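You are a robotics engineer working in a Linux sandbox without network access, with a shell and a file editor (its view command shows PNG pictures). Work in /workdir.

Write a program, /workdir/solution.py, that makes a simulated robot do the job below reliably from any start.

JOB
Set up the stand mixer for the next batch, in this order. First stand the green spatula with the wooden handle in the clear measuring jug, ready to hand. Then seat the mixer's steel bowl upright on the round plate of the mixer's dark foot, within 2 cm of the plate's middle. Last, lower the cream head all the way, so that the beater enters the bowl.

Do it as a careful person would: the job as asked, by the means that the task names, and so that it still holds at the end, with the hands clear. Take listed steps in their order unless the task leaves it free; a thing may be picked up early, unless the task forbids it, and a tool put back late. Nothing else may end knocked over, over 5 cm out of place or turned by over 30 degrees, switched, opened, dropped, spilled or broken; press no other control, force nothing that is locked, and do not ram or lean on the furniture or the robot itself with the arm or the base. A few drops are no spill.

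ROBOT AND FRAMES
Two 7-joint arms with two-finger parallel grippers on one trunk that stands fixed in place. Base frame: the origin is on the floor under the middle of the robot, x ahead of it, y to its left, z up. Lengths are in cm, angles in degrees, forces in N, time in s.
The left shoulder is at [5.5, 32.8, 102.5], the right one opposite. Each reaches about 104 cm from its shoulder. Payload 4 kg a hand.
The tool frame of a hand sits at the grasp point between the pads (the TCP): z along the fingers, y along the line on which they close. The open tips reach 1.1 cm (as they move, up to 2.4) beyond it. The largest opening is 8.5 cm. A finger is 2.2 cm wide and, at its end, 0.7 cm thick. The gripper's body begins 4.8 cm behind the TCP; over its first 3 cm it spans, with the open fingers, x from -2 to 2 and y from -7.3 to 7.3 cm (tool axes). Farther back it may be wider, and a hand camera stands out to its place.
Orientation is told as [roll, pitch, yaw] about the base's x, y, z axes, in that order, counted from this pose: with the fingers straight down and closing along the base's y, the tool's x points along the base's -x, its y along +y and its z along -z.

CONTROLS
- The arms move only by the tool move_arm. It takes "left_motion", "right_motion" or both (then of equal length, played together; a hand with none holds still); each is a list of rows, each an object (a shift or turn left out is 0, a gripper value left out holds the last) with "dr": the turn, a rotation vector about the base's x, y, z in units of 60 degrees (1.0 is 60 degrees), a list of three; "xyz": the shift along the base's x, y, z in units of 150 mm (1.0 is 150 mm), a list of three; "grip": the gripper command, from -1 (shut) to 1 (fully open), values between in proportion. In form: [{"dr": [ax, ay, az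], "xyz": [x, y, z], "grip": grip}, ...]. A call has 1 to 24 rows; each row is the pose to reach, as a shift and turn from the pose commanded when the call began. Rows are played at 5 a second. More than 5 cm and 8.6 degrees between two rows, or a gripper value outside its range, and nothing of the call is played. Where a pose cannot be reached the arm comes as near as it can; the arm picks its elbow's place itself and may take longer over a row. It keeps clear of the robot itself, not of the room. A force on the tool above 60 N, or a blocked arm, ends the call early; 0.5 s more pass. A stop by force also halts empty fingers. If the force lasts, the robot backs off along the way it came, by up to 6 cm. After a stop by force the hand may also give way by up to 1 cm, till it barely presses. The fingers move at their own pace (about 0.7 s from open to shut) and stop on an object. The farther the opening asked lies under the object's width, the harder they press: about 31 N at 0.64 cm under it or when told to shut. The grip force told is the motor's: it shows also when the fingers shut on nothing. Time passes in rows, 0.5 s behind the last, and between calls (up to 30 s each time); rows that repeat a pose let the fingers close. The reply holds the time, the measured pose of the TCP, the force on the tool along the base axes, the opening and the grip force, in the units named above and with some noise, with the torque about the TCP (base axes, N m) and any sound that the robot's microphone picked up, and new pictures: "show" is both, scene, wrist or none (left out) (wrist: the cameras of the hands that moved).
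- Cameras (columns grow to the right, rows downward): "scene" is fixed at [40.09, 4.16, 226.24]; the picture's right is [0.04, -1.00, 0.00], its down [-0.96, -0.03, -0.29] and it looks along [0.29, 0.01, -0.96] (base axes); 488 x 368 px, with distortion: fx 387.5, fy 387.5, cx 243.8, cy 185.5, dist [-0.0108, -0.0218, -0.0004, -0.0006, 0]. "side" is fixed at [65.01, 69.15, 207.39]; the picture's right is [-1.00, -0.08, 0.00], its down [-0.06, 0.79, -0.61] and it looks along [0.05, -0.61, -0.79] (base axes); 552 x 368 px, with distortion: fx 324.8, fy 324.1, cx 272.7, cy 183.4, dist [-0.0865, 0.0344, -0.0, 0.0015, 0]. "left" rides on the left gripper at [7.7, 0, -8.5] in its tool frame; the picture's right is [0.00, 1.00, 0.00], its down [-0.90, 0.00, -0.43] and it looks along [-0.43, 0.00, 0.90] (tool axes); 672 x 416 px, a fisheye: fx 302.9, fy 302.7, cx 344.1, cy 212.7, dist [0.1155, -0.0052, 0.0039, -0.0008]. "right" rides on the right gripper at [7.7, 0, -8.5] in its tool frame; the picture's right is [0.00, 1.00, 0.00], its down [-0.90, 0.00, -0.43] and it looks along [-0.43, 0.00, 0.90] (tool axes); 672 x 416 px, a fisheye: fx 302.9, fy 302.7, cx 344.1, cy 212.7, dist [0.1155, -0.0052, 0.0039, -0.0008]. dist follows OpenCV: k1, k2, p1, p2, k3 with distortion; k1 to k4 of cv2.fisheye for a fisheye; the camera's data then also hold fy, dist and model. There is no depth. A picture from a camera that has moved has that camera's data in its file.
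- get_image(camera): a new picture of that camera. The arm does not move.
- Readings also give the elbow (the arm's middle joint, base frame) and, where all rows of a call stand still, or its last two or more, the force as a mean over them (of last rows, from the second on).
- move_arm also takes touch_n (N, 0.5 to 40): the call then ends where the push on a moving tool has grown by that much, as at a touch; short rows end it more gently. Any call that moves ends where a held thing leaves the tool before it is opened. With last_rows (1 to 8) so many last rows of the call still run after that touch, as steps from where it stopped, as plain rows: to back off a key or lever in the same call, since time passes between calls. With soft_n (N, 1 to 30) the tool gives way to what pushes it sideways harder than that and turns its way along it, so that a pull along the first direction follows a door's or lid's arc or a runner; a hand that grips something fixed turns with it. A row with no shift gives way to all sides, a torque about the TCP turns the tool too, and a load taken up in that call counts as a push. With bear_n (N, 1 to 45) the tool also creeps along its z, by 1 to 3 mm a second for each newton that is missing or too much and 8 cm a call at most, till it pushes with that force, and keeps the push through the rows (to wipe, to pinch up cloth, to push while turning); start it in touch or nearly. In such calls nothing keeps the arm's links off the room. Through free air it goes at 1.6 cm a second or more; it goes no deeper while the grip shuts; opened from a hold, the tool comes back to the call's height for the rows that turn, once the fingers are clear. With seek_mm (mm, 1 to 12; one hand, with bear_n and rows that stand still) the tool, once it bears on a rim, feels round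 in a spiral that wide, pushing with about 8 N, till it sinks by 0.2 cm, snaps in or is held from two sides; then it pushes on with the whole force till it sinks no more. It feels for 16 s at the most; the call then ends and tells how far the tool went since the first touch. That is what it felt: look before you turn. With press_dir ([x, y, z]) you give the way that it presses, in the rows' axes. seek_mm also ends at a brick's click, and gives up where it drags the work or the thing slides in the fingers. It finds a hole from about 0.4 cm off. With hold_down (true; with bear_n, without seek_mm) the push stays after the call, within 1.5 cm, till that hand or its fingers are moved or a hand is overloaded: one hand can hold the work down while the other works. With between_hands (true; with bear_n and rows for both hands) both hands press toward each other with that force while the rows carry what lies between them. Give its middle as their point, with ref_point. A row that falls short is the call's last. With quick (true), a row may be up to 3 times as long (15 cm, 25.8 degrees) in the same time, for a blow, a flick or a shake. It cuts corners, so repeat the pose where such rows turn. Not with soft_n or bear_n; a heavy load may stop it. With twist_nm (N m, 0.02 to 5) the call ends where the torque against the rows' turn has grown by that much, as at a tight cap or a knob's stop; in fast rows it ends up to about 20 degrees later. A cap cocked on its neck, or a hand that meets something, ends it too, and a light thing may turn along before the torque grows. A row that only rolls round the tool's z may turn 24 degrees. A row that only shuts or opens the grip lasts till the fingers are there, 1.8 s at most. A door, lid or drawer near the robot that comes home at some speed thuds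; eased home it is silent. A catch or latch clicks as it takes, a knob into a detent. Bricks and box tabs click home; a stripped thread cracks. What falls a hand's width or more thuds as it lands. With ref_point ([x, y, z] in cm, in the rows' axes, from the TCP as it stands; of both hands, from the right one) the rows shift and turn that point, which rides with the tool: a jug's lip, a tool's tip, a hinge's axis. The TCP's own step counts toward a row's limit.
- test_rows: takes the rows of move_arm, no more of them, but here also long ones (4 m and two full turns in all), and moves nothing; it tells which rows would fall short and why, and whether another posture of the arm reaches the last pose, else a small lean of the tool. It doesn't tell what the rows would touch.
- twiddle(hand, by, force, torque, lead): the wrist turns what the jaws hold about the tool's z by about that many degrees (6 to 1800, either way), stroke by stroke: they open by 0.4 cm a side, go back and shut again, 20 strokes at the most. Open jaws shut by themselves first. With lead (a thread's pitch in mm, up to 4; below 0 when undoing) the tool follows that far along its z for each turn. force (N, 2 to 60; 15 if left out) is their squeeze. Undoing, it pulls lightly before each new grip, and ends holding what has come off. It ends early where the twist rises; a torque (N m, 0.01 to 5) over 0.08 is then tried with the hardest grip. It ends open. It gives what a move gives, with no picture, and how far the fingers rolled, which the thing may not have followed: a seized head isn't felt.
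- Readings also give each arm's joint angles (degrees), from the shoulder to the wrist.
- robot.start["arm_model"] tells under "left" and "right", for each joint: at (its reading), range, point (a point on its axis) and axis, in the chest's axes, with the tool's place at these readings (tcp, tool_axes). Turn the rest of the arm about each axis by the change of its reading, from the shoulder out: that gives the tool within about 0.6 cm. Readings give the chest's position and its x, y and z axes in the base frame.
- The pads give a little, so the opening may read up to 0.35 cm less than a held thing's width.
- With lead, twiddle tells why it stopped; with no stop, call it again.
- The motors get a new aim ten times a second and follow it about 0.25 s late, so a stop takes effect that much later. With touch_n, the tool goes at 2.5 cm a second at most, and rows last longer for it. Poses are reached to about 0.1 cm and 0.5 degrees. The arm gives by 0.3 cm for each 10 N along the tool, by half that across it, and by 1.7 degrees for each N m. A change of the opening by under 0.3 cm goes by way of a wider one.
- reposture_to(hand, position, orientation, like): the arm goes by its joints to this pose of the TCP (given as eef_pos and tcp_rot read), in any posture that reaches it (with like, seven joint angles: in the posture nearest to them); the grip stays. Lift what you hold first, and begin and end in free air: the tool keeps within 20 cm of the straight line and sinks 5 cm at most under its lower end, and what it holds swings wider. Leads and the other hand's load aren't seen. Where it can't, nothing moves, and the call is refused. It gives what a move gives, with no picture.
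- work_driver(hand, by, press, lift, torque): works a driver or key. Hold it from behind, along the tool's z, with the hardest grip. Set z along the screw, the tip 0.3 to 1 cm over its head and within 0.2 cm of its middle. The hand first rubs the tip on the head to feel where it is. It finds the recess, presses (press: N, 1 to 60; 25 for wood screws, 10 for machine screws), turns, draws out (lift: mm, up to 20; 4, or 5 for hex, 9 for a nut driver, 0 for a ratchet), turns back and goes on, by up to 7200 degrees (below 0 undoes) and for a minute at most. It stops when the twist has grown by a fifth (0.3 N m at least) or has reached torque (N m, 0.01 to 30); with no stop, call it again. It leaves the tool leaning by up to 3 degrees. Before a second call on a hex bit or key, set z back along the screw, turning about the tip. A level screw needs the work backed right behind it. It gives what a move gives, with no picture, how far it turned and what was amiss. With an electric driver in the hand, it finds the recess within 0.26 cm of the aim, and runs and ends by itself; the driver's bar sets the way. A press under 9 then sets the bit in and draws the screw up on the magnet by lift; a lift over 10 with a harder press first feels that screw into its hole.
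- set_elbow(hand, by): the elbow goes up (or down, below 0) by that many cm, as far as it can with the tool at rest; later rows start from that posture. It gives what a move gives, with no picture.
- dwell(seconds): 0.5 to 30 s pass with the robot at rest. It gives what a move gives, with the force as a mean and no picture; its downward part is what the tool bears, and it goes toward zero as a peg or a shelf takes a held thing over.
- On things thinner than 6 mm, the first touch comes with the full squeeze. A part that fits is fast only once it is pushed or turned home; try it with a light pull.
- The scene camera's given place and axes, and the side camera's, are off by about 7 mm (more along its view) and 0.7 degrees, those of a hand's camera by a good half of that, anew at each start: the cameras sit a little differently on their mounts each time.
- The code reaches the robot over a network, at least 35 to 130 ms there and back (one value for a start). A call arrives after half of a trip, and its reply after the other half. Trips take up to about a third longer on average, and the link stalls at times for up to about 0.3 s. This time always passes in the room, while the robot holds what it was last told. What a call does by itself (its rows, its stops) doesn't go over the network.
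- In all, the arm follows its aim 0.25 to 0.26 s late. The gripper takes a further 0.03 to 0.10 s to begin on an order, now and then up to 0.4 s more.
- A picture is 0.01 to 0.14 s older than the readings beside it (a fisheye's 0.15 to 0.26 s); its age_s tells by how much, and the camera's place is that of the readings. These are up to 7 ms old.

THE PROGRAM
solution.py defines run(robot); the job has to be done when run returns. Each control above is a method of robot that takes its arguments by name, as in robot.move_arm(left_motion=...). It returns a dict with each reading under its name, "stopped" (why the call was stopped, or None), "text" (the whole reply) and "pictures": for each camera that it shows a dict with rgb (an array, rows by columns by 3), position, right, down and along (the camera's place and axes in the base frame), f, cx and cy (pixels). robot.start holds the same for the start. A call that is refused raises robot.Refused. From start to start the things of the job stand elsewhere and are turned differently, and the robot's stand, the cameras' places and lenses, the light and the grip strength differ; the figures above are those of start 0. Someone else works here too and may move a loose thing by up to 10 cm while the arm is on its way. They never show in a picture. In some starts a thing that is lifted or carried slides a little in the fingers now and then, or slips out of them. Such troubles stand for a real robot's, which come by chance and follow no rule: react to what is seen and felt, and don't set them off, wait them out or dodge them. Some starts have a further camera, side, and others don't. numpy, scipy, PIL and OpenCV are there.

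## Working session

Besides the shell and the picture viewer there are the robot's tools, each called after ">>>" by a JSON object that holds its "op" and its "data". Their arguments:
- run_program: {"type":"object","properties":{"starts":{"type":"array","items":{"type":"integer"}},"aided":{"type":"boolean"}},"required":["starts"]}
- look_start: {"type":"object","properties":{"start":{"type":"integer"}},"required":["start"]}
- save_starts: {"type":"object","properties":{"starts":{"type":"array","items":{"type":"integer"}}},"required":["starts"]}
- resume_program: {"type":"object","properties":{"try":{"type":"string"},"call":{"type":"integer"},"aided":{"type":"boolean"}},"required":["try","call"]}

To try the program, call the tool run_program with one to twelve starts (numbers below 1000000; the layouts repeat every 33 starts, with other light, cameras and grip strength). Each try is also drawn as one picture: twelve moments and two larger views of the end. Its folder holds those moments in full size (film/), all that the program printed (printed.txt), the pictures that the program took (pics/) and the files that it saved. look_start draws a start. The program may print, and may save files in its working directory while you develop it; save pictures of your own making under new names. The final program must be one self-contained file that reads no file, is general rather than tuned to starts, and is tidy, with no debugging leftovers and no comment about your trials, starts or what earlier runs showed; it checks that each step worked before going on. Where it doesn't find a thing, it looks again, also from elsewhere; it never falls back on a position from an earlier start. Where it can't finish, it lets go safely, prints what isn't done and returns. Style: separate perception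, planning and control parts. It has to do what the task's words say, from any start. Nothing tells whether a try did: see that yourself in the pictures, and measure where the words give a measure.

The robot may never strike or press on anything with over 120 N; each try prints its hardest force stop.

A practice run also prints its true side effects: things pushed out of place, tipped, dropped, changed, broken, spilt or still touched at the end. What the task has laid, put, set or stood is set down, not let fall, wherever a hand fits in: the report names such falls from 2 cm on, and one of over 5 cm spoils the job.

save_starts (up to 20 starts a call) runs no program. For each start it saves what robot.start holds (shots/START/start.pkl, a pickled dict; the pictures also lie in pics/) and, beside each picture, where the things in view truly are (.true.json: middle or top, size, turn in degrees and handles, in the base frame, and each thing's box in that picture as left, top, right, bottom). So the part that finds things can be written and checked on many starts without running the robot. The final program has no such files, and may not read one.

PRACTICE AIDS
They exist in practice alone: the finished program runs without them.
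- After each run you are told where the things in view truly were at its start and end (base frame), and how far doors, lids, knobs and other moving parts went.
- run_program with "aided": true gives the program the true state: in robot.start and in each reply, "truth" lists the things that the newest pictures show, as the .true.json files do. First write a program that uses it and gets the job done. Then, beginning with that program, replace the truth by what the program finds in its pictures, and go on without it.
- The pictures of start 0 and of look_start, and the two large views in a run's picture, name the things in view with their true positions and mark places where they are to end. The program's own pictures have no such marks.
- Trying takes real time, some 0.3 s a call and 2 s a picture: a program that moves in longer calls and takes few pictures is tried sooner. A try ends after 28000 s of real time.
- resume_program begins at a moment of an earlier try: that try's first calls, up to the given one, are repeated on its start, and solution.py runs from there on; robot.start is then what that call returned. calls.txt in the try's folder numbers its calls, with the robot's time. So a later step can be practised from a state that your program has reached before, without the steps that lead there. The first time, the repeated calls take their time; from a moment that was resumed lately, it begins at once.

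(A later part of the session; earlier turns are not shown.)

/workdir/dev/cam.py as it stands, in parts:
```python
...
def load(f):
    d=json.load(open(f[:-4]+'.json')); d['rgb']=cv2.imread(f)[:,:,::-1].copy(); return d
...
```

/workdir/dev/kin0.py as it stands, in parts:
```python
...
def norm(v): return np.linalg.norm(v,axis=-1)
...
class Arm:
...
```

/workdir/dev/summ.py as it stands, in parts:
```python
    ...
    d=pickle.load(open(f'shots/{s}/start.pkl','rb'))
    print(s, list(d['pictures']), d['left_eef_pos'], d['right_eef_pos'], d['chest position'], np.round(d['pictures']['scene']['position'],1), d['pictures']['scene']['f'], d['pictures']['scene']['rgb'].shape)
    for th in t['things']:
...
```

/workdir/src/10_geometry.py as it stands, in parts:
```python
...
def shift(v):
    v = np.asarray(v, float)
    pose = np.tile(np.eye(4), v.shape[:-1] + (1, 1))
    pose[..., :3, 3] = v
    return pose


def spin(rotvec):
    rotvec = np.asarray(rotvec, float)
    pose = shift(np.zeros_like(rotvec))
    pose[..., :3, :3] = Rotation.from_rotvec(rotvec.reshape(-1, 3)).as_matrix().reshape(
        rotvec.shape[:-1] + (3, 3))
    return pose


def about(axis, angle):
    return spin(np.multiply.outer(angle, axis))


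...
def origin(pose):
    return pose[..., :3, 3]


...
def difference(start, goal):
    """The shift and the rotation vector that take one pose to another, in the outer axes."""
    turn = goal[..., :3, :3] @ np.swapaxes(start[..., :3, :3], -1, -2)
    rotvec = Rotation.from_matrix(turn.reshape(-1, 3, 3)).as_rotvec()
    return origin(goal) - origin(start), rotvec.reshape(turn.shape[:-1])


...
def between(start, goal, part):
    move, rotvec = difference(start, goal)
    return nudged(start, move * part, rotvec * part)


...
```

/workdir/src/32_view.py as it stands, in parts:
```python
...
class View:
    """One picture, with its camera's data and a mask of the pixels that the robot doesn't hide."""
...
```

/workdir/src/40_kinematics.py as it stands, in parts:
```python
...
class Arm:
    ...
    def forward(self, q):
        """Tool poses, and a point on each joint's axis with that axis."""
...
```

```bash
cd /workdir; cat dev/base.py dev/ex5.py dev/v2.py dev/cam.py dev/tile.py; cat shots/0/pics/000_scene.true.json | head -120; ls shots/0/pics runs/007_start0; cat runs/007_start0/printed.txt | tail -50
```

```text
import numpy as np, cv2, json, pickle, time
from scipy.spatial.transform import Rotation as Rot
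R0=np.diag([-1.,1,-1])
def unit(v): v=np.asarray(v,float); return v/np.linalg.norm(v)
def rot(v): return Rot.from_rotvec(v).as_matrix()
def pose(r,h): return np.array(r[h+'_eef_pos'],float), Rot.from_euler('xyz',r[h+'_tcp_rot'],degrees=True).as_matrix()@R0
def euler(R): return [float(a) for a in Rot.from_matrix(R@R0).as_euler('xyz',degrees=True)]
def frame(z,x):
    z=unit(z); x=np.asarray(x,float); x=unit(x-z*(x@z)); return np.column_stack([x,np.cross(z,x),z])
CAM=np.array([7.7,0,-8.5]); CA=np.radians(25.5)
def campose(eye,target,up=(0,0,1)):
    a=unit(np.array(target,float)-eye); u=np.asarray(up,float); u=unit(u-a*(u@a))
    z=a*np.cos(CA)+u*np.sin(CA); x=-a*np.sin(CA)+u*np.cos(CA)
    R=frame(z,x); return np.asarray(eye,float)-R@CAM,R
class Ctl:
    def __init__(s,robot): s.robot=robot; s.r=robot.start
    def q(s,h): return np.array(s.r[h+'_joint angles'])
    def path(s,h,poses,**kw):
        poses=list(poses)
        while poses:
            p0,Ra=pose(s.r,h); chunk,poses=poses[:24],poses[24:]
            rows=[{'xyz':list((p-p0)/15),'dr':list(Rot.from_matrix(R@Ra.T).as_rotvec()/np.radians(60))} for p,R in chunk]
            s.r=s.robot.move_arm(**{h+'_motion':rows},**kw)
            if s.r['stopped']: print('STOP',s.r['stopped']); break
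        return s.r
    def line(s,h,p,R,step=4,ang=7,**kw):
        p0,Ra=pose(s.r,h); v=Rot.from_matrix(R@Ra.T).as_rotvec()
        n=int(max(np.linalg.norm(p-p0)/step,np.degrees(np.linalg.norm(v))/ang))+1
        return s.path(h,[(p0+(p-p0)*t,rot(v*t)@Ra) for t in np.arange(1,n+1)/n],**kw)
    def grip(s,h,g,**kw):
        s.r=s.robot.move_arm(**{h+'_motion':[{'grip':g}]},**kw); return s.r
    def rep(s,h,msg=''):
        p,R=pose(s.r,h); print(msg,h,'t',s.r['clock'],'p',p,'rot',s.r[h+'_tcp_rot'],'q',s.r[h+'_joint angles'],'elb',s.r[h+'_elbow'],'F',s.r[h+'_ft_force'],'T',s.r[h+'_torque'],'open',s.r[h+'_opening'],s.r[h+'_grasp_force'])
def run(robot):
    c=Ctl(robot); obs=OBS; arm=Arm(robot.start,'right')
    def hop(w,like=True,msg=''):
        pp,RR,_,_=arm.fk(np.radians(w)[None]); qa=c.q('right')
        try:
            c.r=robot.reposture_to(hand='right',position=list(pp[0]),orientation=euler(RR[0]),**({'like':[float(x) for x in w]} if like else {})); print(msg,'ok',np.round(w),(c.q('right')-w).round(1),pp[0].round(),np.round(euler(RR[0]))); return True
        except robot.Refused as ex:
            print(msg,'REFUSED',np.round(w),pp[0].round(),np.round(euler(RR[0])))
            p0,Ra=pose(c.r,'right'); print('    ',robot.test_rows(right_motion=[{'xyz':list((pp[0]-p0)/15),'dr':list(Rot.from_matrix(RR[0]@Ra.T).as_rotvec()/np.radians(60))}])['text'][:300])
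    a=np.array([-79.1,28,-78.4,102.5,44.3,5.4,-62.9]); b=np.array([-64,54,-81,109,86,-39,-28.])
    goq(c,'right',obs,np.radians(a)); hop(b)
    for t in (.25,.5,.75,1): hop(a+(b-a)*t,msg='part')
    hop(b,False,'nolike')
    lo=np.array([-100,10,-110,60,-90,-80,-100]);hi=np.array([-30,60,-30,125,90,80,100]); n=0
    while n<45:
        q0=c.q('right'); w=np.clip(q0+rng.uniform(-35,35,7),lo,hi)
        if edge_ok(arm,obs,np.radians(q0),np.radians(w),10) and arm.fk(np.radians(w)[None])[0][0,1]<-5: hop(w,msg='rand from %s'%q0.round()); n+=1
exec(open('/workdir/dev/lib.py').read()); exec(open('dev/vis.py').read())
LOW,HIGH=vec(-20,-125,90),vec(115,125,90)
cams=tuple(sys.argv[1].split(','))
ims=[]
for s in (list(map(int,sys.argv[2:])) or range(23)):
    st,views=start_views(s,cams); sc=truth_scene(things_of(s)); b=Belief.initial(); line=f'{s:2d}'
    for n in ('mixer','bag','bowl','spatula','jug'):
        t=time.time()
        c=(ring_votes if n in('bowl','jug') else pattern_votes)(b,n,views,LOW,HIGH,6); t=time.time()-t
        T=getattr(sc,n)
        if T is None:
            line+=f' | bag '+(f'{origin(c[0][0])[:2].round()} {yaw_of(c[0][0])/DEG%180:.0f} {c[0][1]:.2f}' if c else '-')
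            if c and c[0][1]>.3: b=b.placing(n,c[0][0]).fitted(n,views)
            continue
        ok=[i for i,(p,v) in enumerate(c) if apart(origin(p),origin(T))<4 and (n in('bowl','jug') or abs(wrapped(yaw_of(p)-yaw_of(T)))<.3)]
        other=max([v for i,(p,v) in enumerate(c) if i not in ok]+[0])
        if ok:
            b=b.placing(n,c[ok[0]][0]).fitted(n,views)
            line+=f' | {n[:3]} r{ok[0]} {c[ok[0]][1]:.2f}/{other:.2f} e{apart(origin(b.poses[n]),origin(T)):.1f} s'+','.join('%.2f'%e.support.mean() for e in b.edges(n,views,.2))
        else: line+=f' | {n[:3]} MISS {other:.2f}'
        line+=' %.1fs'%t
    if 'mixer' in b.poses:
        e=front_edge(b,views); line+=f' | edge {norm(origin(e)[:2]):.0f} {yaw_of(e)/DEG:.0f}'
    print(line,flush=True)
    ims.append(draw(views[0],b,text=str(s),scale=.8))
cv2.imwrite('dev/t.png',tiles(ims,5))
import numpy as np,cv2,json
def load(f):
    d=json.load(open(f[:-4]+'.json')); d['rgb']=cv2.imread(f)[:,:,::-1].copy(); return d
def proj(d,X):
    M=np.array([d['right'],d['down'],d['along']]); c=(np.asarray(X,float)-d['position'])@M.T
    k=d['dist']
    if d['model']=='fisheye':
        r=np.hypot(c[...,0],c[...,1])+1e-9; t=np.arctan2(r,c[...,2]); t2=t*t
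        s=t*(1+t2*(k[0]+t2*(k[1]+t2*(k[2]+t2*k[3]))))/r; x,y=c[...,0]*s,c[...,1]*s
    else:
        x,y=c[...,0]/c[...,2],c[...,1]/c[...,2]; r=x*x+y*y; s=1+r*(k[0]+r*(k[1]+r*k[4]))
        x,y=x*s+2*k[2]*x*y+k[3]*(r+2*x*x),y*s+k[2]*(r+2*y*y)+2*k[3]*x*y
    return np.stack([d['f']*x+d['cx'],d['fy']*y+d['cy']],-1)
def rect(d,o,u,v,ur,vr,s=20,step=2,title=''):
    U,V=np.meshgrid(np.arange(ur[0],ur[1],1/s),np.arange(vr[1],vr[0],-1/s))
    X=np.array(o,float)+U[...,None]*np.array(u)+V[...,None]*np.array(v)
    m=proj(d,X).astype(np.float32); im=cv2.remap(d['rgb'][:,:,::-1].copy(),m[...,0],m[...,1],cv2.INTER_CUBIC)
    ov=im.copy()
    for a in range(int(np.ceil(ur[0]/step))*step,int(ur[1])+1,step):
        x=int((a-ur[0])*s); cv2.line(ov,(x,0),(x,im.shape[0]),(0,255,255),1); cv2.putText(im,str(a),(x+1,12),0,.38,(0,0,255),1);cv2.putText(ov,str(a),(x+1,12),0,.38,(0,0,255),1)
    for a in range(int(np.ceil(vr[0]/step))*step,int(vr[1])+1,step):
        y=int((vr[1]-a)*s); cv2.line(ov,(0,y),(im.shape[1],y),(0,255,255),1); cv2.putText(im,str(a),(1,y-2),0,.38,(0,0,255),1);cv2.putText(ov,str(a),(1,y-2),0,.38,(0,0,255),1)
    return cv2.addWeighted(im,.7,ov,.3,0)
def grid(ims,cols):
    H=max(i.shape[0] for i in ims);W=max(i.shape[1] for i in ims)
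    ims=[np.pad(i,((0,H-i.shape[0]+2),(0,W-i.shape[1]+2),(0,0))) for i in ims]
    while len(ims)%cols: ims.append(np.zeros_like(ims[0]))
    return np.vstack([np.hstack(ims[i:i+cols]) for i in range(0,len(ims),cols)])
import sys,cv2,numpy as np,os
out,cols,scale,flip=sys.argv[1],int(sys.argv[2]),float(sys.argv[3]),int(sys.argv[4])
ims=[]
for f in sys.argv[5:]:
    im=cv2.imread(f)
    if flip and ('left' in f or 'right' in f): im=im[::-1,::-1].copy()
    im=cv2.resize(im,None,fx=scale,fy=scale,interpolation=cv2.INTER_CUBIC if scale>1 else cv2.INTER_AREA)
    cv2.putText(im,os.path.basename(f)[:-4],(5,18),0,.55,(0,0,255),2); ims.append(im)
H=max(i.shape[0] for i in ims);W=max(i.shape[1] for i in ims)
ims=[np.pad(i,((0,H-i.shape[0]),(0,W-i.shape[1]),(0,0))) for i in ims]
while len(ims)%cols: ims.append(np.zeros_like(ims[0]))
cv2.imwrite(out,np.vstack([np.hstack(ims[i:i+cols]) for i in range(0,len(ims),cols)]))
{"time_s": 0.0, "things": [{"name": "silicone spatula", "centre": [59.8, -18.5, 90.6], "size": [26.6, 5.4, 1.3], "yaw": 102.0, "tilt": 0, "foot_top_z": [90.0, 91.3], "handles": [[60.8, -23.3, 90.7]], "box": [273, 236, 349, 260]}, {"name": "jug", "top": [79.9, -25.9, 90.4], "size": [7.2, 7.2], "yaw": 155.0}, {"name": "mixer bowl", "centre": [83.3, 34.3, 97.5], "size": [23.7, 20.0, 15.0], "yaw": 0.0, "tilt": 0, "foot_top_z": [90.0, 105.0], "handles": [[94.5, 34.3, 100.0]], "box": [129, 138, 191, 204]}, {"name": "stand mixer", "centre": [84.7, 5.0, 101.2], "size": [25.4, 35.0, 22.4], "yaw": -90.0, "tilt": 0, "foot_top_z": [90.0, 112.4], "box": [211, 133, 280, 223]}, {"name": "stand mixer head", "centre": [94.3, 5.0, 126.2], "handles": [[83.1, 5.0, 139.9]], "moves": "turns", "axis": [0.0, 1.0, 0.0], "pivot": [98.2, 5.0, 113.2], "now": 50.0, "shut_open": [0.0, 50.0], "box":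 [223, 79, 270, 147]}]}runs/007_start0:
calls.txt
film.png
printed.txt
solution.py

shots/0/pics:
000_left.json
000_left.png
000_left.true.json
000_right.json
000_right.png
000_right.true.json
000_scene.json
000_scene.png
000_scene.true.json
000_side.json
000_side.png
000_side.true.json
part ok [-68.  48. -80. 107.  76. -28. -37.] [ 0.1  0.2 -0.1  0.1 -0.6  0.   0.9] [ 66. -27. 125.] [-119.   76.  103.]
part ok [-64.  54. -81. 109.  86. -39. -28.] [ 0.  -0.3  0.3  0.  -0.1 -0.4  0. ] [ 61. -21. 127.] [178.  74.  53.]
nolike ok [-64.  54. -81. 109.  86. -39. -28.] [  4.2 -12.1  16.    0.   -5.1 -16.2  -3.4] [ 61. -21. 127.] [178.  74.  53.]
rand from [-60.  42. -65. 109.  81. -55. -31.] ok [-44.  19. -40. 112.  67. -61. -64.] [ 0.3 -0.1  0.4 -0.1  0.1 -0.1  0.2] [ 62. -18. 129.] [-110.   64.  119.]
rand from [-43.  19. -39. 112.  67. -61. -64.] ok [-30.  30. -30. 104.  41. -45. -62.] [-0.9  0.4 -1.3  0.1 -0.1  0.2  0.6] [ 76. -27. 122.] [-96.  45. 110.]
rand from [-31.  30. -31. 104.  41. -45. -62.] ok [-30.  16. -30.  83.  72. -54. -89.] [ 0.1 -0.   0.2 -0.4  0.6 -0.1 -0.9] [ 66. -16. 148.] [-130.   64.  103.]
rand from [-30.  16. -30.  83.  73. -54. -90.] ok [ -30.   12.  -30.   60.   89.  -46. -100.] [ 3.2 -0.5  4.8 -0.1 -0.9 -1.1 -0.6] [ 63. -17. 164.] [-180.   72.   47.]
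rand from [ -27.   11.  -25.   60.   88.  -48. -101.] ok [-30.  10. -30.  61.  90. -78. -77.] [ 1.6 -0.3  2.3  0.2 -0.7 -0.5  0.1] [ 47.  -8. 160.] [107.  56.   2.]
rand from [-28.  10. -28.  61.  89. -78. -77.] ok [-59.  10. -33.  94.  90. -80. -95.] [ 2.2 -0.3  2.9  0.2 -0.4 -0.7  0.2] [ 55. -27. 139.] [-101.   72.  134.]
rand from [-56.  10. -30.  94.  90. -81. -94.] ok [ -52.   10.  -36.  116.   90.  -49. -100.] [ 3.1 -0.6  3.6  0.3 -0.6 -0.7  0.2] [ 59. -26. 117.] [-65.  47. 147.]
rand from [ -49.    9.  -32.  116.   89.  -49. -100.] ok [-30.  10. -30.  82.  80. -79. -89.] [ 0.9 -0.2  1.3  0.  -0.1 -0.2  0. ] [ 49.  -7. 151.] [-169.   75.   89.]
rand from [-29.  10. -29.  82.  80. -79. -89.] ok [-45.  24. -30.  60.  90. -80. -97.] [ 1.2 -0.3  2.3 -0.3 -0.8 -0.7 -0.4] [ 61. -28. 153.] [-177.   77.   66.]
rand from [-44.  24. -28.  60.  89. -81. -98.] ok [-49.  23. -30.  79.  76. -80. -72.] [ 0.3 -0.   0.5 -0.1 -0.  -0.2 -0.4] [ 62. -31. 149.] [172.  67.  48.]
rand from [-48.  23. -30.  79.  76. -80. -73.] ok [-30.  24. -40. 114.  63. -80. -46.] [ 0.2  0.1  0.1  0.2 -0.3 -0.1  0.4] [ 52.  -7. 135.] [-159.   62.   93.]
rand from [-30.  24. -40. 114.  63. -80. -46.] ok [-30.  10. -38. 115.  34. -46. -41.] [ 2.9 -0.3  3.4 -0.   0.3 -0.5 -0.9] [ 63. -15. 132.] [-118.   69.   95.]
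rand from [-27.  10. -35. 115.  34. -47. -42.] ok [-62.  29. -30. 122.  21. -69. -30.] [ 0.9 -0.3  1.   0.1 -0.2 -0.3 -0.4] [ 62. -64. 122.] [-116.   56.   51.]
rand from [-61.  28. -29. 122.  21. -69. -30.] ok [-82.  34. -30. 125.  -9. -69. -13.] [ 2.3 -0.7  3.2  0.   0.1  0.4 -2. ] [ 36. -90. 111.] [-92.  57.  23.]
rand from [-80.  33. -27. 125.  -8. -69. -15.] ok [-100.   25.  -57.  125.  -37.  -76.   11.] [-2.3  2.  -4.3 -0.2 -0.  -1.9  2.4] [ 25. -89. 121.] [-100.   60.   -6.]
rand from [-102.   27.  -62.  125.  -37.  -78.   14.] ok [-76.  37. -62. 101. -25. -80.  28.] [ 2.3 -2.2  4.5 -0.1 -1.6  1.3 -2.8] [ 49. -85. 134.] [-128.   55.  -12.]
rand from [-74.  35. -57. 101. -27. -79.  26.] ok [-77.  35. -37.  73. -21. -80.  47.] [ 1.1 -0.5  2.4  0.1 -0.8  0.4 -1.2] [ 28. -98. 152.] [-163.   44.  -82.]
rand from [-76.  35. -35.  73. -22. -80.  46.] ok [-77.  60. -57. 105.  -1. -80.  68.] [ 2.  -2.3  4.2 -0.  -1.3 -0.1 -3.9] [ 56. -88. 113.] [ 127.   67. -111.]
rand from [-75.  58. -53. 105.  -2. -80.  64.] ok [-72.  31. -59.  70.  15. -55.  39.] [ 0.2 -0.2  0.8 -0.  -0.   0.1 -0.6] [ 56. -72. 167.] [168.  32. -56.]
rand from [-72.  30. -58.  70.  15. -55.  38.] ok [-71.  48. -30.  68.  40. -41.  24.] [-0.3  0.1 -0.7 -0.   0.   0.4  0.5] [ 63. -96. 130.] [118.  46. -99.]
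rand from [-72.  48. -31.  68.  40. -41.  24.] ok [-66.  16. -30.  73.  63. -39.  46.] [ 2.4 -0.4  3.6 -0.  -0.2 -0.7 -1.3] [ 64. -64. 157.] [ 114.  -18. -101.]
rand from [-63.  16. -26.  73.  63. -39.  45.] ok [-89.  31. -42.  60.  88. -35.  44.] [ 1.4 -0.7  3.3  0.3 -2.5 -1.5  0.5] [ 52. -90. 151.] [ 109.  -27. -119.]
rand from [-88.  31. -38.  60.  86. -36.  44.] ok [-60.  10. -30.  60.  63. -24.  35.] [ 1.8 -0.3  2.4  0.   0.  -0.1 -0.6] [ 60. -58. 172.] [ 123.  -11. -106.]
rand from [-58.  10. -28.  60.  63. -24.  34.] REFUSED [-70.  41. -49.  61.  30. -48.  61.] [ 61. -84. 157.] [141.  19. -97.]
     every row is in reach
rand from [-58.  10. -28.  60.  63. -24.  34.] ok [-38.  14. -47.  64.  29.  -9.  49.] [ 1.9 -0.6  2.9  0.2  1.2 -0.4 -2.4] [ 71. -32. 165.] [117.  19. -72.]
rand from [-36.  13. -44.  64.  30. -10.  47.] ok [-30.  21. -74.  60.  35. -17.  81.] [ 0.2  0.2  0.  -0.1  0.1  0.   0.4] [ 60.  -9. 174.] [129.  -6. -55.]
rand from [-30.  21. -74.  60.  36. -17.  82.] ok [-30.  10. -68.  74.  10. -30.  97.] [ 1.9 -0.9  3.4  0.1  0.3 -0.2 -2.2] [ 55.  -6. 172.] [133.  -6. -59.]
rand from [-28.   9. -64.  74.  10. -30.  94.] ok [-58.  10. -59.  60.  44. -58.  91.] [ 2.4 -0.7  4.3 -0.1 -0.9 -0.7 -1. ] [ 44. -26. 184.] [ 177.  -31. -111.]
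rand from [-56.   9. -54.  60.  43. -59.  90.] ok [-63.  10. -37.  70.  59. -80.  80.] [ 1.1 -0.3  1.5  0.1 -0.3 -0.1  0. ] [ 49. -32. 170.] [ 176.  -51. -117.]
rand from [-62.  10. -35.  70.  58. -80.  80.] ok [-61.  10. -68.  60.  89. -80. 100.] [ 2.  -0.5  3.2 -0.2 -1.2 -0.8  0. ] [ 38.  -8. 165.] [-114.  -53. -163.]
rand from [-58.  10. -64.  60.  88. -81. 100.] ok [-45.  38. -42.  60.  90. -80.  95.] [ 0.8 -0.2  1.7  0.  -1.3 -0.8  0.4] [ 65. -30. 148.] [ 179.  -66. -110.]
rand from [-44.  38. -40.  60.  89. -81.  95.] ok [-52.  17. -30.  60.  54. -80. 100.] [ 1.1 -0.2  2.  -0.4 -0.4 -0.3 -0.6] [ 50. -35. 173.] [-161.  -41. -142.]
rand from [-50.  17. -28.  60.  54. -80.  99.] ok [-67.  40. -51.  66.  86. -65. 100.] [ 0.8 -0.4  1.8 -0.  -1.1 -1.1  0. ] [ 67. -53. 148.] [ 164.  -59. -124.]
rand from [-66.  40. -49.  66.  85. -66. 100.] ok [-64.  21. -30.  60.  90. -64. 100.] [ 1.2 -0.4  2.1  0.2 -1.1 -0.4  0.4] [ 63. -51. 156.] [-133.  -69.  158.]
rand from [-63.  20. -28.  60.  89. -64. 100.] ok [-45.  10. -30.  60.  90. -51. 100.] [-0.7  0.3 -1.1 -0.3  0.5  0.1  0. ] [ 62. -29. 165.] [-128.  -61.  161.]
rand from [-45.  10. -31.  60.  90. -50. 100.] ok [-30.  12. -34.  60.  72. -37. 100.] [-0.9  0.3 -1.4 -0.1  0.5  0.1 -0.1] [ 63. -20. 171.] [-176.  -59. -144.]
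rand from [-31.  12. -35.  60.  72. -37. 100.] ok [-48.  10. -30.  84.  84. -46. 100.] [ 2.5 -0.2  3.2  0.1 -0.8 -0.7  0.2] [ 68. -34. 146.] [-173.  -84. -160.]
rand from [-45.  10. -27.  84.  84. -46. 100.] REFUSED [-66.  19. -30.  92.  62. -73. 100.] [ 61. -51. 147.] [ 145.  -55. -115.]
     every row is in reach
rand from [-45.  10. -27.  84.  84. -46. 100.] ok [-30.  10. -41.  68.  74. -41. 100.] [ 2.9 -0.2  4.1 -0.1 -0.6 -1.1 -0.5] [ 59. -10. 165.] [-176.  -65. -133.]
rand from [-27.  10. -37.  68.  73. -42. 100.] ok [-37.  19. -30.  72.  65. -34. 100.] [ 0.   0.2  0.3 -0.1  0.2 -0.4 -0.4] [ 75. -36. 152.] [ 136.  -64. -112.]
rand from [-37.  20. -30.  72.  66. -34. 100.] ok [-48.  10. -30.  80.  73. -42. 100.] [ 3.5 -0.4  4.3  0.3 -1.1 -0.7  0.3] [ 68. -37. 153.] [ 160.  -74. -138.]
rand from [-45.  10. -26.  81.  72. -43. 100.] ok [-30.  10. -30.  60.  90. -12.  84.] [-0.4  0.2 -0.7 -0.3  2.2  0.1 -1.9] [ 69. -32. 167.] [ 163.  -67. -151.]
rand from [-30.  10. -31.  60.  92. -12.  82.] ok [-65.  10. -53.  93.  90.  20.  89.] [ 2.8 -0.7  3.8  0.3  0.1 -1.3 -0.9] [ 65. -61. 133.] [ 26. -78. -58.]
rand from [-62.   9. -49.  93.  90.  19.  88.] ok [-43.  17. -61. 108.  89.  54. 100.] [ 2.  -1.1  3.4 -0.  -1.  -2.   0.3] [ 61. -46. 115.] [-35. -54.   4.]
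rand from [-41.  16. -58. 108.  88.  52. 100.] ok [-61.  10. -30. 102.  80.  60. 100.] [-1.2  0.2 -1.5 -0.3 -0.   0.4  0.4] [ 33. -82. 121.] [-41. -59. -49.]
```

View /workdir/start0/pics/000_side.png

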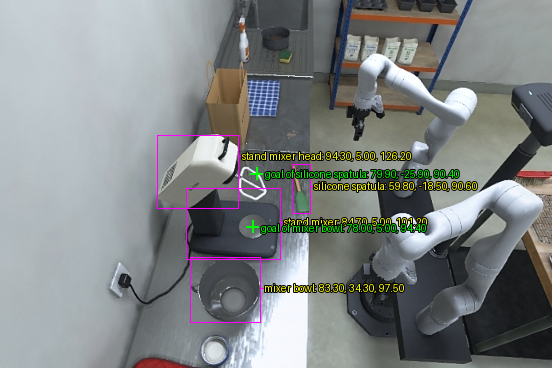

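View /workdir/start0/pics/000_scene.png

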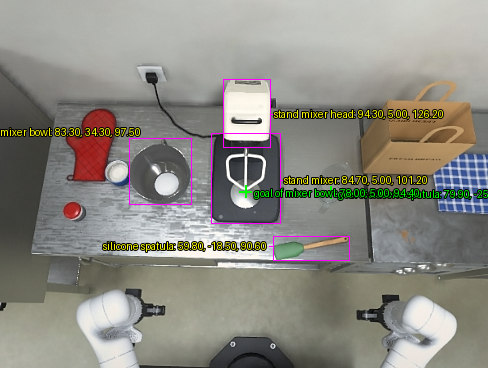

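```bash
cd /workdir; df -h . | tail -1
cat > src/60_control.py <<'EOF'


# ======================================================================================
# Control
# ======================================================================================

class Trouble(Exception):
    """A step didn't go as planned; the job may try it again."""


class Hand:
    """One arm of the robot: its latest readings, and its moves."""

    FINGERS_DOWN = about(EY, np.pi)     # the tool's pose at roll, pitch and yaw 0
    ROW_SHIFT, ROW_TURN, HOP = 3.0, 6 * DEG, 30 * DEG

    def __init__(self, robot, name, readings):
        self.robot, self.name, self.readings = robot, name, readings
        self.arm = Arm(robot.start, name)

    def reading(self, key):
        return np.array(self.readings[f"{self.name}_{key}"], float)

    @property
    def tool(self):
        turn = Rotation.from_euler("xyz", self.reading("tcp_rot"), degrees=True)
        return shift(self.reading("eef_pos")) @ spin(turn.as_rotvec()) @ self.FINGERS_DOWN

    @property
    def posture(self):
        return np.radians(self.reading("joint angles"))

    @property
    def opening(self):
        return float(self.reading("opening"))

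    @property
    def balls(self):
        return self.arm.balls(self.posture, self.opening)

    def play(self, rows, **options):
        """Send rows of move_arm; returns why the call was stopped, or None."""
        self.readings.update(self.robot.move_arm(**{self.name + "_motion": rows}, **options))
        return self.readings["stopped"]

    def grip(self, opening):
        self.play([{"grip": float(np.clip(2 * opening / OPEN - 1, -1, 1))}])

    def feel(self, poses, touch):
        """Go straight from pose to pose till the push grows by `touch` N; returns whether it did."""
        way = []
        for start, goal in zip([self.tool] + poses, poses):
            move, rotvec = difference(start, goal)
            count = int(max(norm(move) / self.ROW_SHIFT, norm(rotvec) / self.ROW_TURN)) + 1
            way += [between(start, goal, step / count) for step in range(1, count + 1)]
        for first in range(0, len(way), 24):
            moves, rotvecs = difference(self.tool, np.array(way[first:first + 24]))
            rows = [{"xyz": (move / 15).tolist(), "dr": (rotvec / (60 * DEG)).tolist()}
                    for move, rotvec in zip(moves, rotvecs)]
            stopped = self.play(rows, **({"touch_n": touch} if touch else {}))
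            if stopped and "as much as was asked" in stopped:
                return True
            if stopped:
                raise Trouble(f"the {self.name} arm stopped: {stopped}")
        return False

    def glide(self, poses, touch=5.0):
        """Go straight from pose to pose through free air."""
        if self.feel(poses, touch):
            raise Trouble(f"the {self.name} hand touched something on its way")
        if norm(origin(self.tool) - origin(poses[-1])) > 1.5:
            raise Trouble(f"the {self.name} hand fell short of its goal")

    def hop(self, posture, splits=2):
        """Go by the joints to a nearby posture, in smaller hops or by rows where that is refused."""
        tool = self.arm.forward(posture[None])[0][0]
        with warnings.catch_warnings(action="ignore"):
            turn = Rotation.from_matrix((tool @ self.FINGERS_DOWN)[:3, :3]).as_euler("xyz", degrees=True)
        try:
            self.readings.update(self.robot.reposture_to(hand=self.name, position=origin(tool).tolist(),
                                                         orientation=turn.tolist(),
                                                         like=np.degrees(posture).tolist()))
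        except self.robot.Refused:
            if not splits:
                return self.glide([tool], touch=None)
            self.hop((self.posture + posture) / 2, splits - 1)
            return self.hop(posture, splits - 1)
        if self.readings["stopped"]:
            raise Trouble(f"the {self.name} arm stopped: {self.readings['stopped']}")

    def travel(self, route):
        for start, goal in zip(route, route[1:]):
            count = int(np.abs(goal - start).max() / self.HOP) + 1
            for posture in np.linspace(start, goal, count + 1)[1:]:
                self.hop(posture)


class Rig:
    """The robot's two hands and its cameras."""

    def __init__(self, robot):
        self.robot, readings = robot, dict(robot.start)
        self.hands = [Hand(robot, name, readings) for name in HANDS]
        self.shoulders = np.array([hand.arm.shoulder for hand in self.hands])
        self.fixed_cameras = [camera for camera in robot.start["pictures"] if camera not in HANDS]

    def other(self, hand):
        return self.hands[hand is self.hands[0]]

    def view(self, camera, picture):
        own = [hand.opening for hand in self.hands if hand.name == camera]
        return View(camera, picture, np.vstack([hand.balls for hand in self.hands if hand.name != camera]), *own)

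    def first_views(self):
        return [self.view(camera, picture) for camera, picture in self.robot.start["pictures"].items()]

    def look(self, *hands, fixed=False):
        """New views from these hands' cameras and, if asked, from the fixed ones."""
        cameras = [hand.name for hand in hands] + (self.fixed_cameras if fixed else [])
        return [self.view(camera, self.robot.get_image(camera=camera)["pictures"][camera]) for camera in cameras]
EOF
python3 --version; python3 - <<'EOF'
import pickle
st=pickle.load(open('/workdir/shots/0/start.pkl','rb'))
print({k:(v if k not in('pictures','arm_model','text') else '...') for k,v in st.items()})
print(list(st['pictures']))
EOF
cat runs/006_start0/printed.txt | tail -30; cat runs/006_start0/calls.txt | tail -20
```

```text
/dev/vda        252G  1.5G   80G   2% /
Python 3.13.15
{'stopped': None, 'text': '...', 'clock': 0.0, 'left_eef_pos': [37.35, 33.55, 112.94], 'left_tcp_rot': [0.0, 0.0, 0.0], 'left_ft_force': [-0.4, 0.0, 0.4], 'left_torque': [0.0, 0.01, 0.0], 'left_opening': 8.53, 'left_grasp_force': 0.1, 'left_joint angles': [-106.6, -14.6, -83.4, 89.8, -14.6, 91.9, -157.1], 'left_elbow': [8.01, 21.97, 143.01], 'right_eef_pos': [37.38, -33.54, 112.97], 'right_tcp_rot': [0.0, -0.1, 0.0], 'right_ft_force': [-0.2, -1.3, -0.1], 'right_torque': [-0.03, -0.02, 0.01], 'right_opening': 8.54, 'right_grasp_force': 0.0, 'right_joint angles': [-109.7, -22.0, -76.3, 89.9, -21.5, 95.2, -147.6], 'right_elbow': [10.67, -17.27, 141.36], 'chest position': [0.01, 0.01, 102.47], 'chest axes': [[1.0, 0.0, 0.0], [0.0, 1.0, 0.0], [0.0, 0.0, 1.0]], 'pictures': '...', 'arm_model': '...'}
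['scene', 'right', 'left', 'side']
arc left t 99.0 p [ 75.35   4.98 135.38] rot [76.6, 0.0, -90.3] q [2.1, 41.0, -79.0, 62.5, -68.4, -70.2, 20.2] elb [33.3, 32.93, 134.78] F [3.7, -3.6, -0.8] T [0.56, -0.07, 0.06] open 1.13 30.8
  still left t 100.1 p [ 75.33   4.98 135.36] rot [76.6, 0.0, -90.3] q [2.0, 41.0, -79.0, 62.5, -68.4, -70.2, 20.2] elb [33.3, 32.93, 134.78] F [2.8, -2.9, 0.6] T [0.56, -0.09, 0.07] open 1.13 30.8
[35.0]
arc left t 101.8 p [ 73.56   4.96 133.51] rot [76.9, -0.3, -90.0] q [0.0, 40.4, -79.9, 69.3, -66.8, -72.0, 14.2] elb [32.69, 33.89, 134.91] F [2.6, -3.2, -1.4] T [0.7, -0.12, 0.01] open 1.13 31.3
  still left t 102.8 p [ 73.54   4.96 133.49] rot [77.0, -0.2, -90.1] q [-0.2, 40.3, -80.0, 69.5, -66.9, -71.9, 14.2] elb [32.46, 34.19, 135.14] F [1.7, -3.0, 0.2] T [0.62, -0.07, 0.05] open 1.13 31.1
[30.2]
arc left t 104.5 p [ 71.97   4.97 131.5 ] rot [77.6, -0.2, -90.0] q [-1.7, 39.4, -79.5, 76.1, -65.6, -72.8, 8.2] elb [32.07, 35.01, 135.33] F [2.2, -3.5, 1.0] T [0.61, -0.07, 0.01] open 1.13 31.1
  still left t 105.6 p [ 71.94   4.97 131.45] rot [77.6, -0.2, -90.0] q [-1.8, 39.4, -79.6, 76.2, -65.6, -72.8, 8.2] elb [32.07, 35.01, 135.33] F [1.9, -3.6, 0.7] T [0.61, -0.06, 0.03] open 1.13 30.9
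[25.4]
arc left t 107.3 p [ 70.4    4.96 129.19] rot [78.1, -0.2, -90.2] q [-3.2, 39.5, -80.2, 82.5, -63.5, -74.5, 2.8] elb [32.27, 35.66, 135.37] F [-0.2, -2.5, 1.4] T [0.35, -0.15, -0.02] open 1.09 30.9
  still left t 108.4 p [ 70.39   4.96 129.17] rot [78.0, -0.2, -90.2] q [-3.2, 39.5, -80.2, 82.5, -63.5, -74.5, 2.8] elb [32.27, 35.66, 135.37] F [-0.5, -2.5, 0.7] T [0.37, -0.11, -0.01] open 1.09 30.4
[20.2]
arc left t 110.1 p [ 69.14   4.98 126.82] rot [78.8, -0.2, -89.8] q [-3.2, 39.4, -78.9, 87.9, -61.5, -76.2, -3.1] elb [32.04, 35.29, 135.26] F [-0.7, -2.7, 0.9] T [0.31, -0.18, -0.02] open 1.09 31.0
  still left t 111.2 p [ 69.12   4.98 126.78] rot [78.7, -0.2, -89.8] q [-3.2, 39.4, -78.9, 87.9, -61.5, -76.3, -3.2] elb [32.04, 35.29, 135.26] F [-0.1, -3.7, 0.2] T [0.28, -0.13, -0.01] open 1.09 30.7
[15.2]
arc left t 112.9 p [ 68.06   4.97 124.26] rot [79.2, -0.2, -90.2] q [-3.6, 40.3, -78.6, 93.2, -59.1, -78.0, -8.1] elb [32.53, 35.6, 134.99] F [-0.9, -5.2, 0.5] T [0.16, -0.11, -0.01] open 1.09 31.0
  still left t 114.0 p [ 68.05   4.97 124.23] rot [79.1, -0.2, -90.2] q [-3.7, 40.3, -78.6, 93.2, -59.1, -77.9, -8.1] elb [32.6, 35.87, 135.01] F [-0.3, -4.6, 0.2] T [0.09, -0.12, -0.04] open 1.09 31.2
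[10.0]
arc left t 115.7 p [ 67.3    4.98 121.69] rot [79.2, -0.4, -90.2] q [-3.2, 41.0, -77.1, 97.3, -57.4, -79.4, -12.7] elb [33.03, 35.62, 134.43] F [-2.0, -2.9, 1.2] T [0.07, -0.1, -0.02] open 1.09 30.8
  still left t 116.8 p [ 67.24   4.99 121.62] rot [79.3, -0.4, -90.2] q [-3.1, 41.0, -77.0, 97.5, -57.2, -79.5, -13.0] elb [33.16, 35.22, 134.7] F [-3.1, -4.1, -0.4] T [0.15, -0.08, -0.1] open 1.09 30.4
[4.9]
arc left t 118.5 p [ 66.72   4.97 119.19] rot [79.8, -0.2, -90.0] q [-2.0, 42.8, -75.6, 100.9, -54.5, -82.2, -17.0] elb [34.01, 35.08, 134.01] F [-3.7, -3.1, 1.2] T [-0.2, -0.11, -0.14] open 1.09 30.9
  still left t 119.6 p [ 66.71   4.97 119.16] rot [79.8, -0.2, -90.0] q [-2.0, 42.8, -75.6, 100.9, -54.5, -82.2, -17.0] elb [34.01, 35.08, 134.01] F [-5.2, -3.7, 0.7] T [-0.17, -0.09, -0.14] open 1.09 30.6
[0.2]
arc left t 120.5 p [ 66.7    4.98 119.05] rot [80.3, -0.2, -90.0] q [-1.8, 42.9, -75.2, 101.4, -53.8, -82.5, -17.7] elb [34.38, 35.09, 133.6] F [0.0, -6.5, 8.1] T [-0.12, -0.05, -0.08] open 1.09 30.5
  still left t 121.6 p [ 66.7    4.98 119.05] rot [80.4, -0.2, -90.0] q [-1.8, 42.9, -75.2, 101.4, -53.8, -82.5, -17.7] elb [34.38, 35.09, 133.6] F [-1.1, -5.0, 8.9] T [-0.13, -0.03, -0.08] open 1.09 30.5
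[-0.0]
arc left t 122.6 p [ 66.71   4.98 119.01] rot [81.7, -0.2, -89.9] q [-1.4, 43.1, -74.2, 102.3, -52.1, -83.1, -19.2] elb [34.41, 34.56, 133.62] F [4.6, -6.2, 21.8] T [-0.02, -0.27, -0.16] open 1.09 31.1
  still left t 123.7 p [ 66.71   4.98 119.01] rot [81.7, -0.2, -89.9] q [-1.4, 43.1, -74.2, 102.3, -52.1, -83.1, -19.2] elb [34.41, 34.56, 133.62] F [4.9, -5.8, 22.4] T [-0.05, -0.26, -0.12] open 1.09 30.8
[-0.0]
80 114.0 s dwell
81 114.0 s get_image
82 115.7 s move_arm
83 116.8 s dwell
84 116.8 s get_image
85 118.5 s move_arm
86 119.6 s dwell
87 119.7 s get_image
88 120.5 s move_arm
89 121.6 s dwell
90 121.6 s get_image
91 122.6 s move_arm
92 123.7 s dwell
93 123.8 s get_image
94 123.8 s get_image
95 125.4 s move_arm
96 126.6 s move_arm
97 127.9 s move_arm
98 128.0 s get_image
99 128.1 s get_image
```

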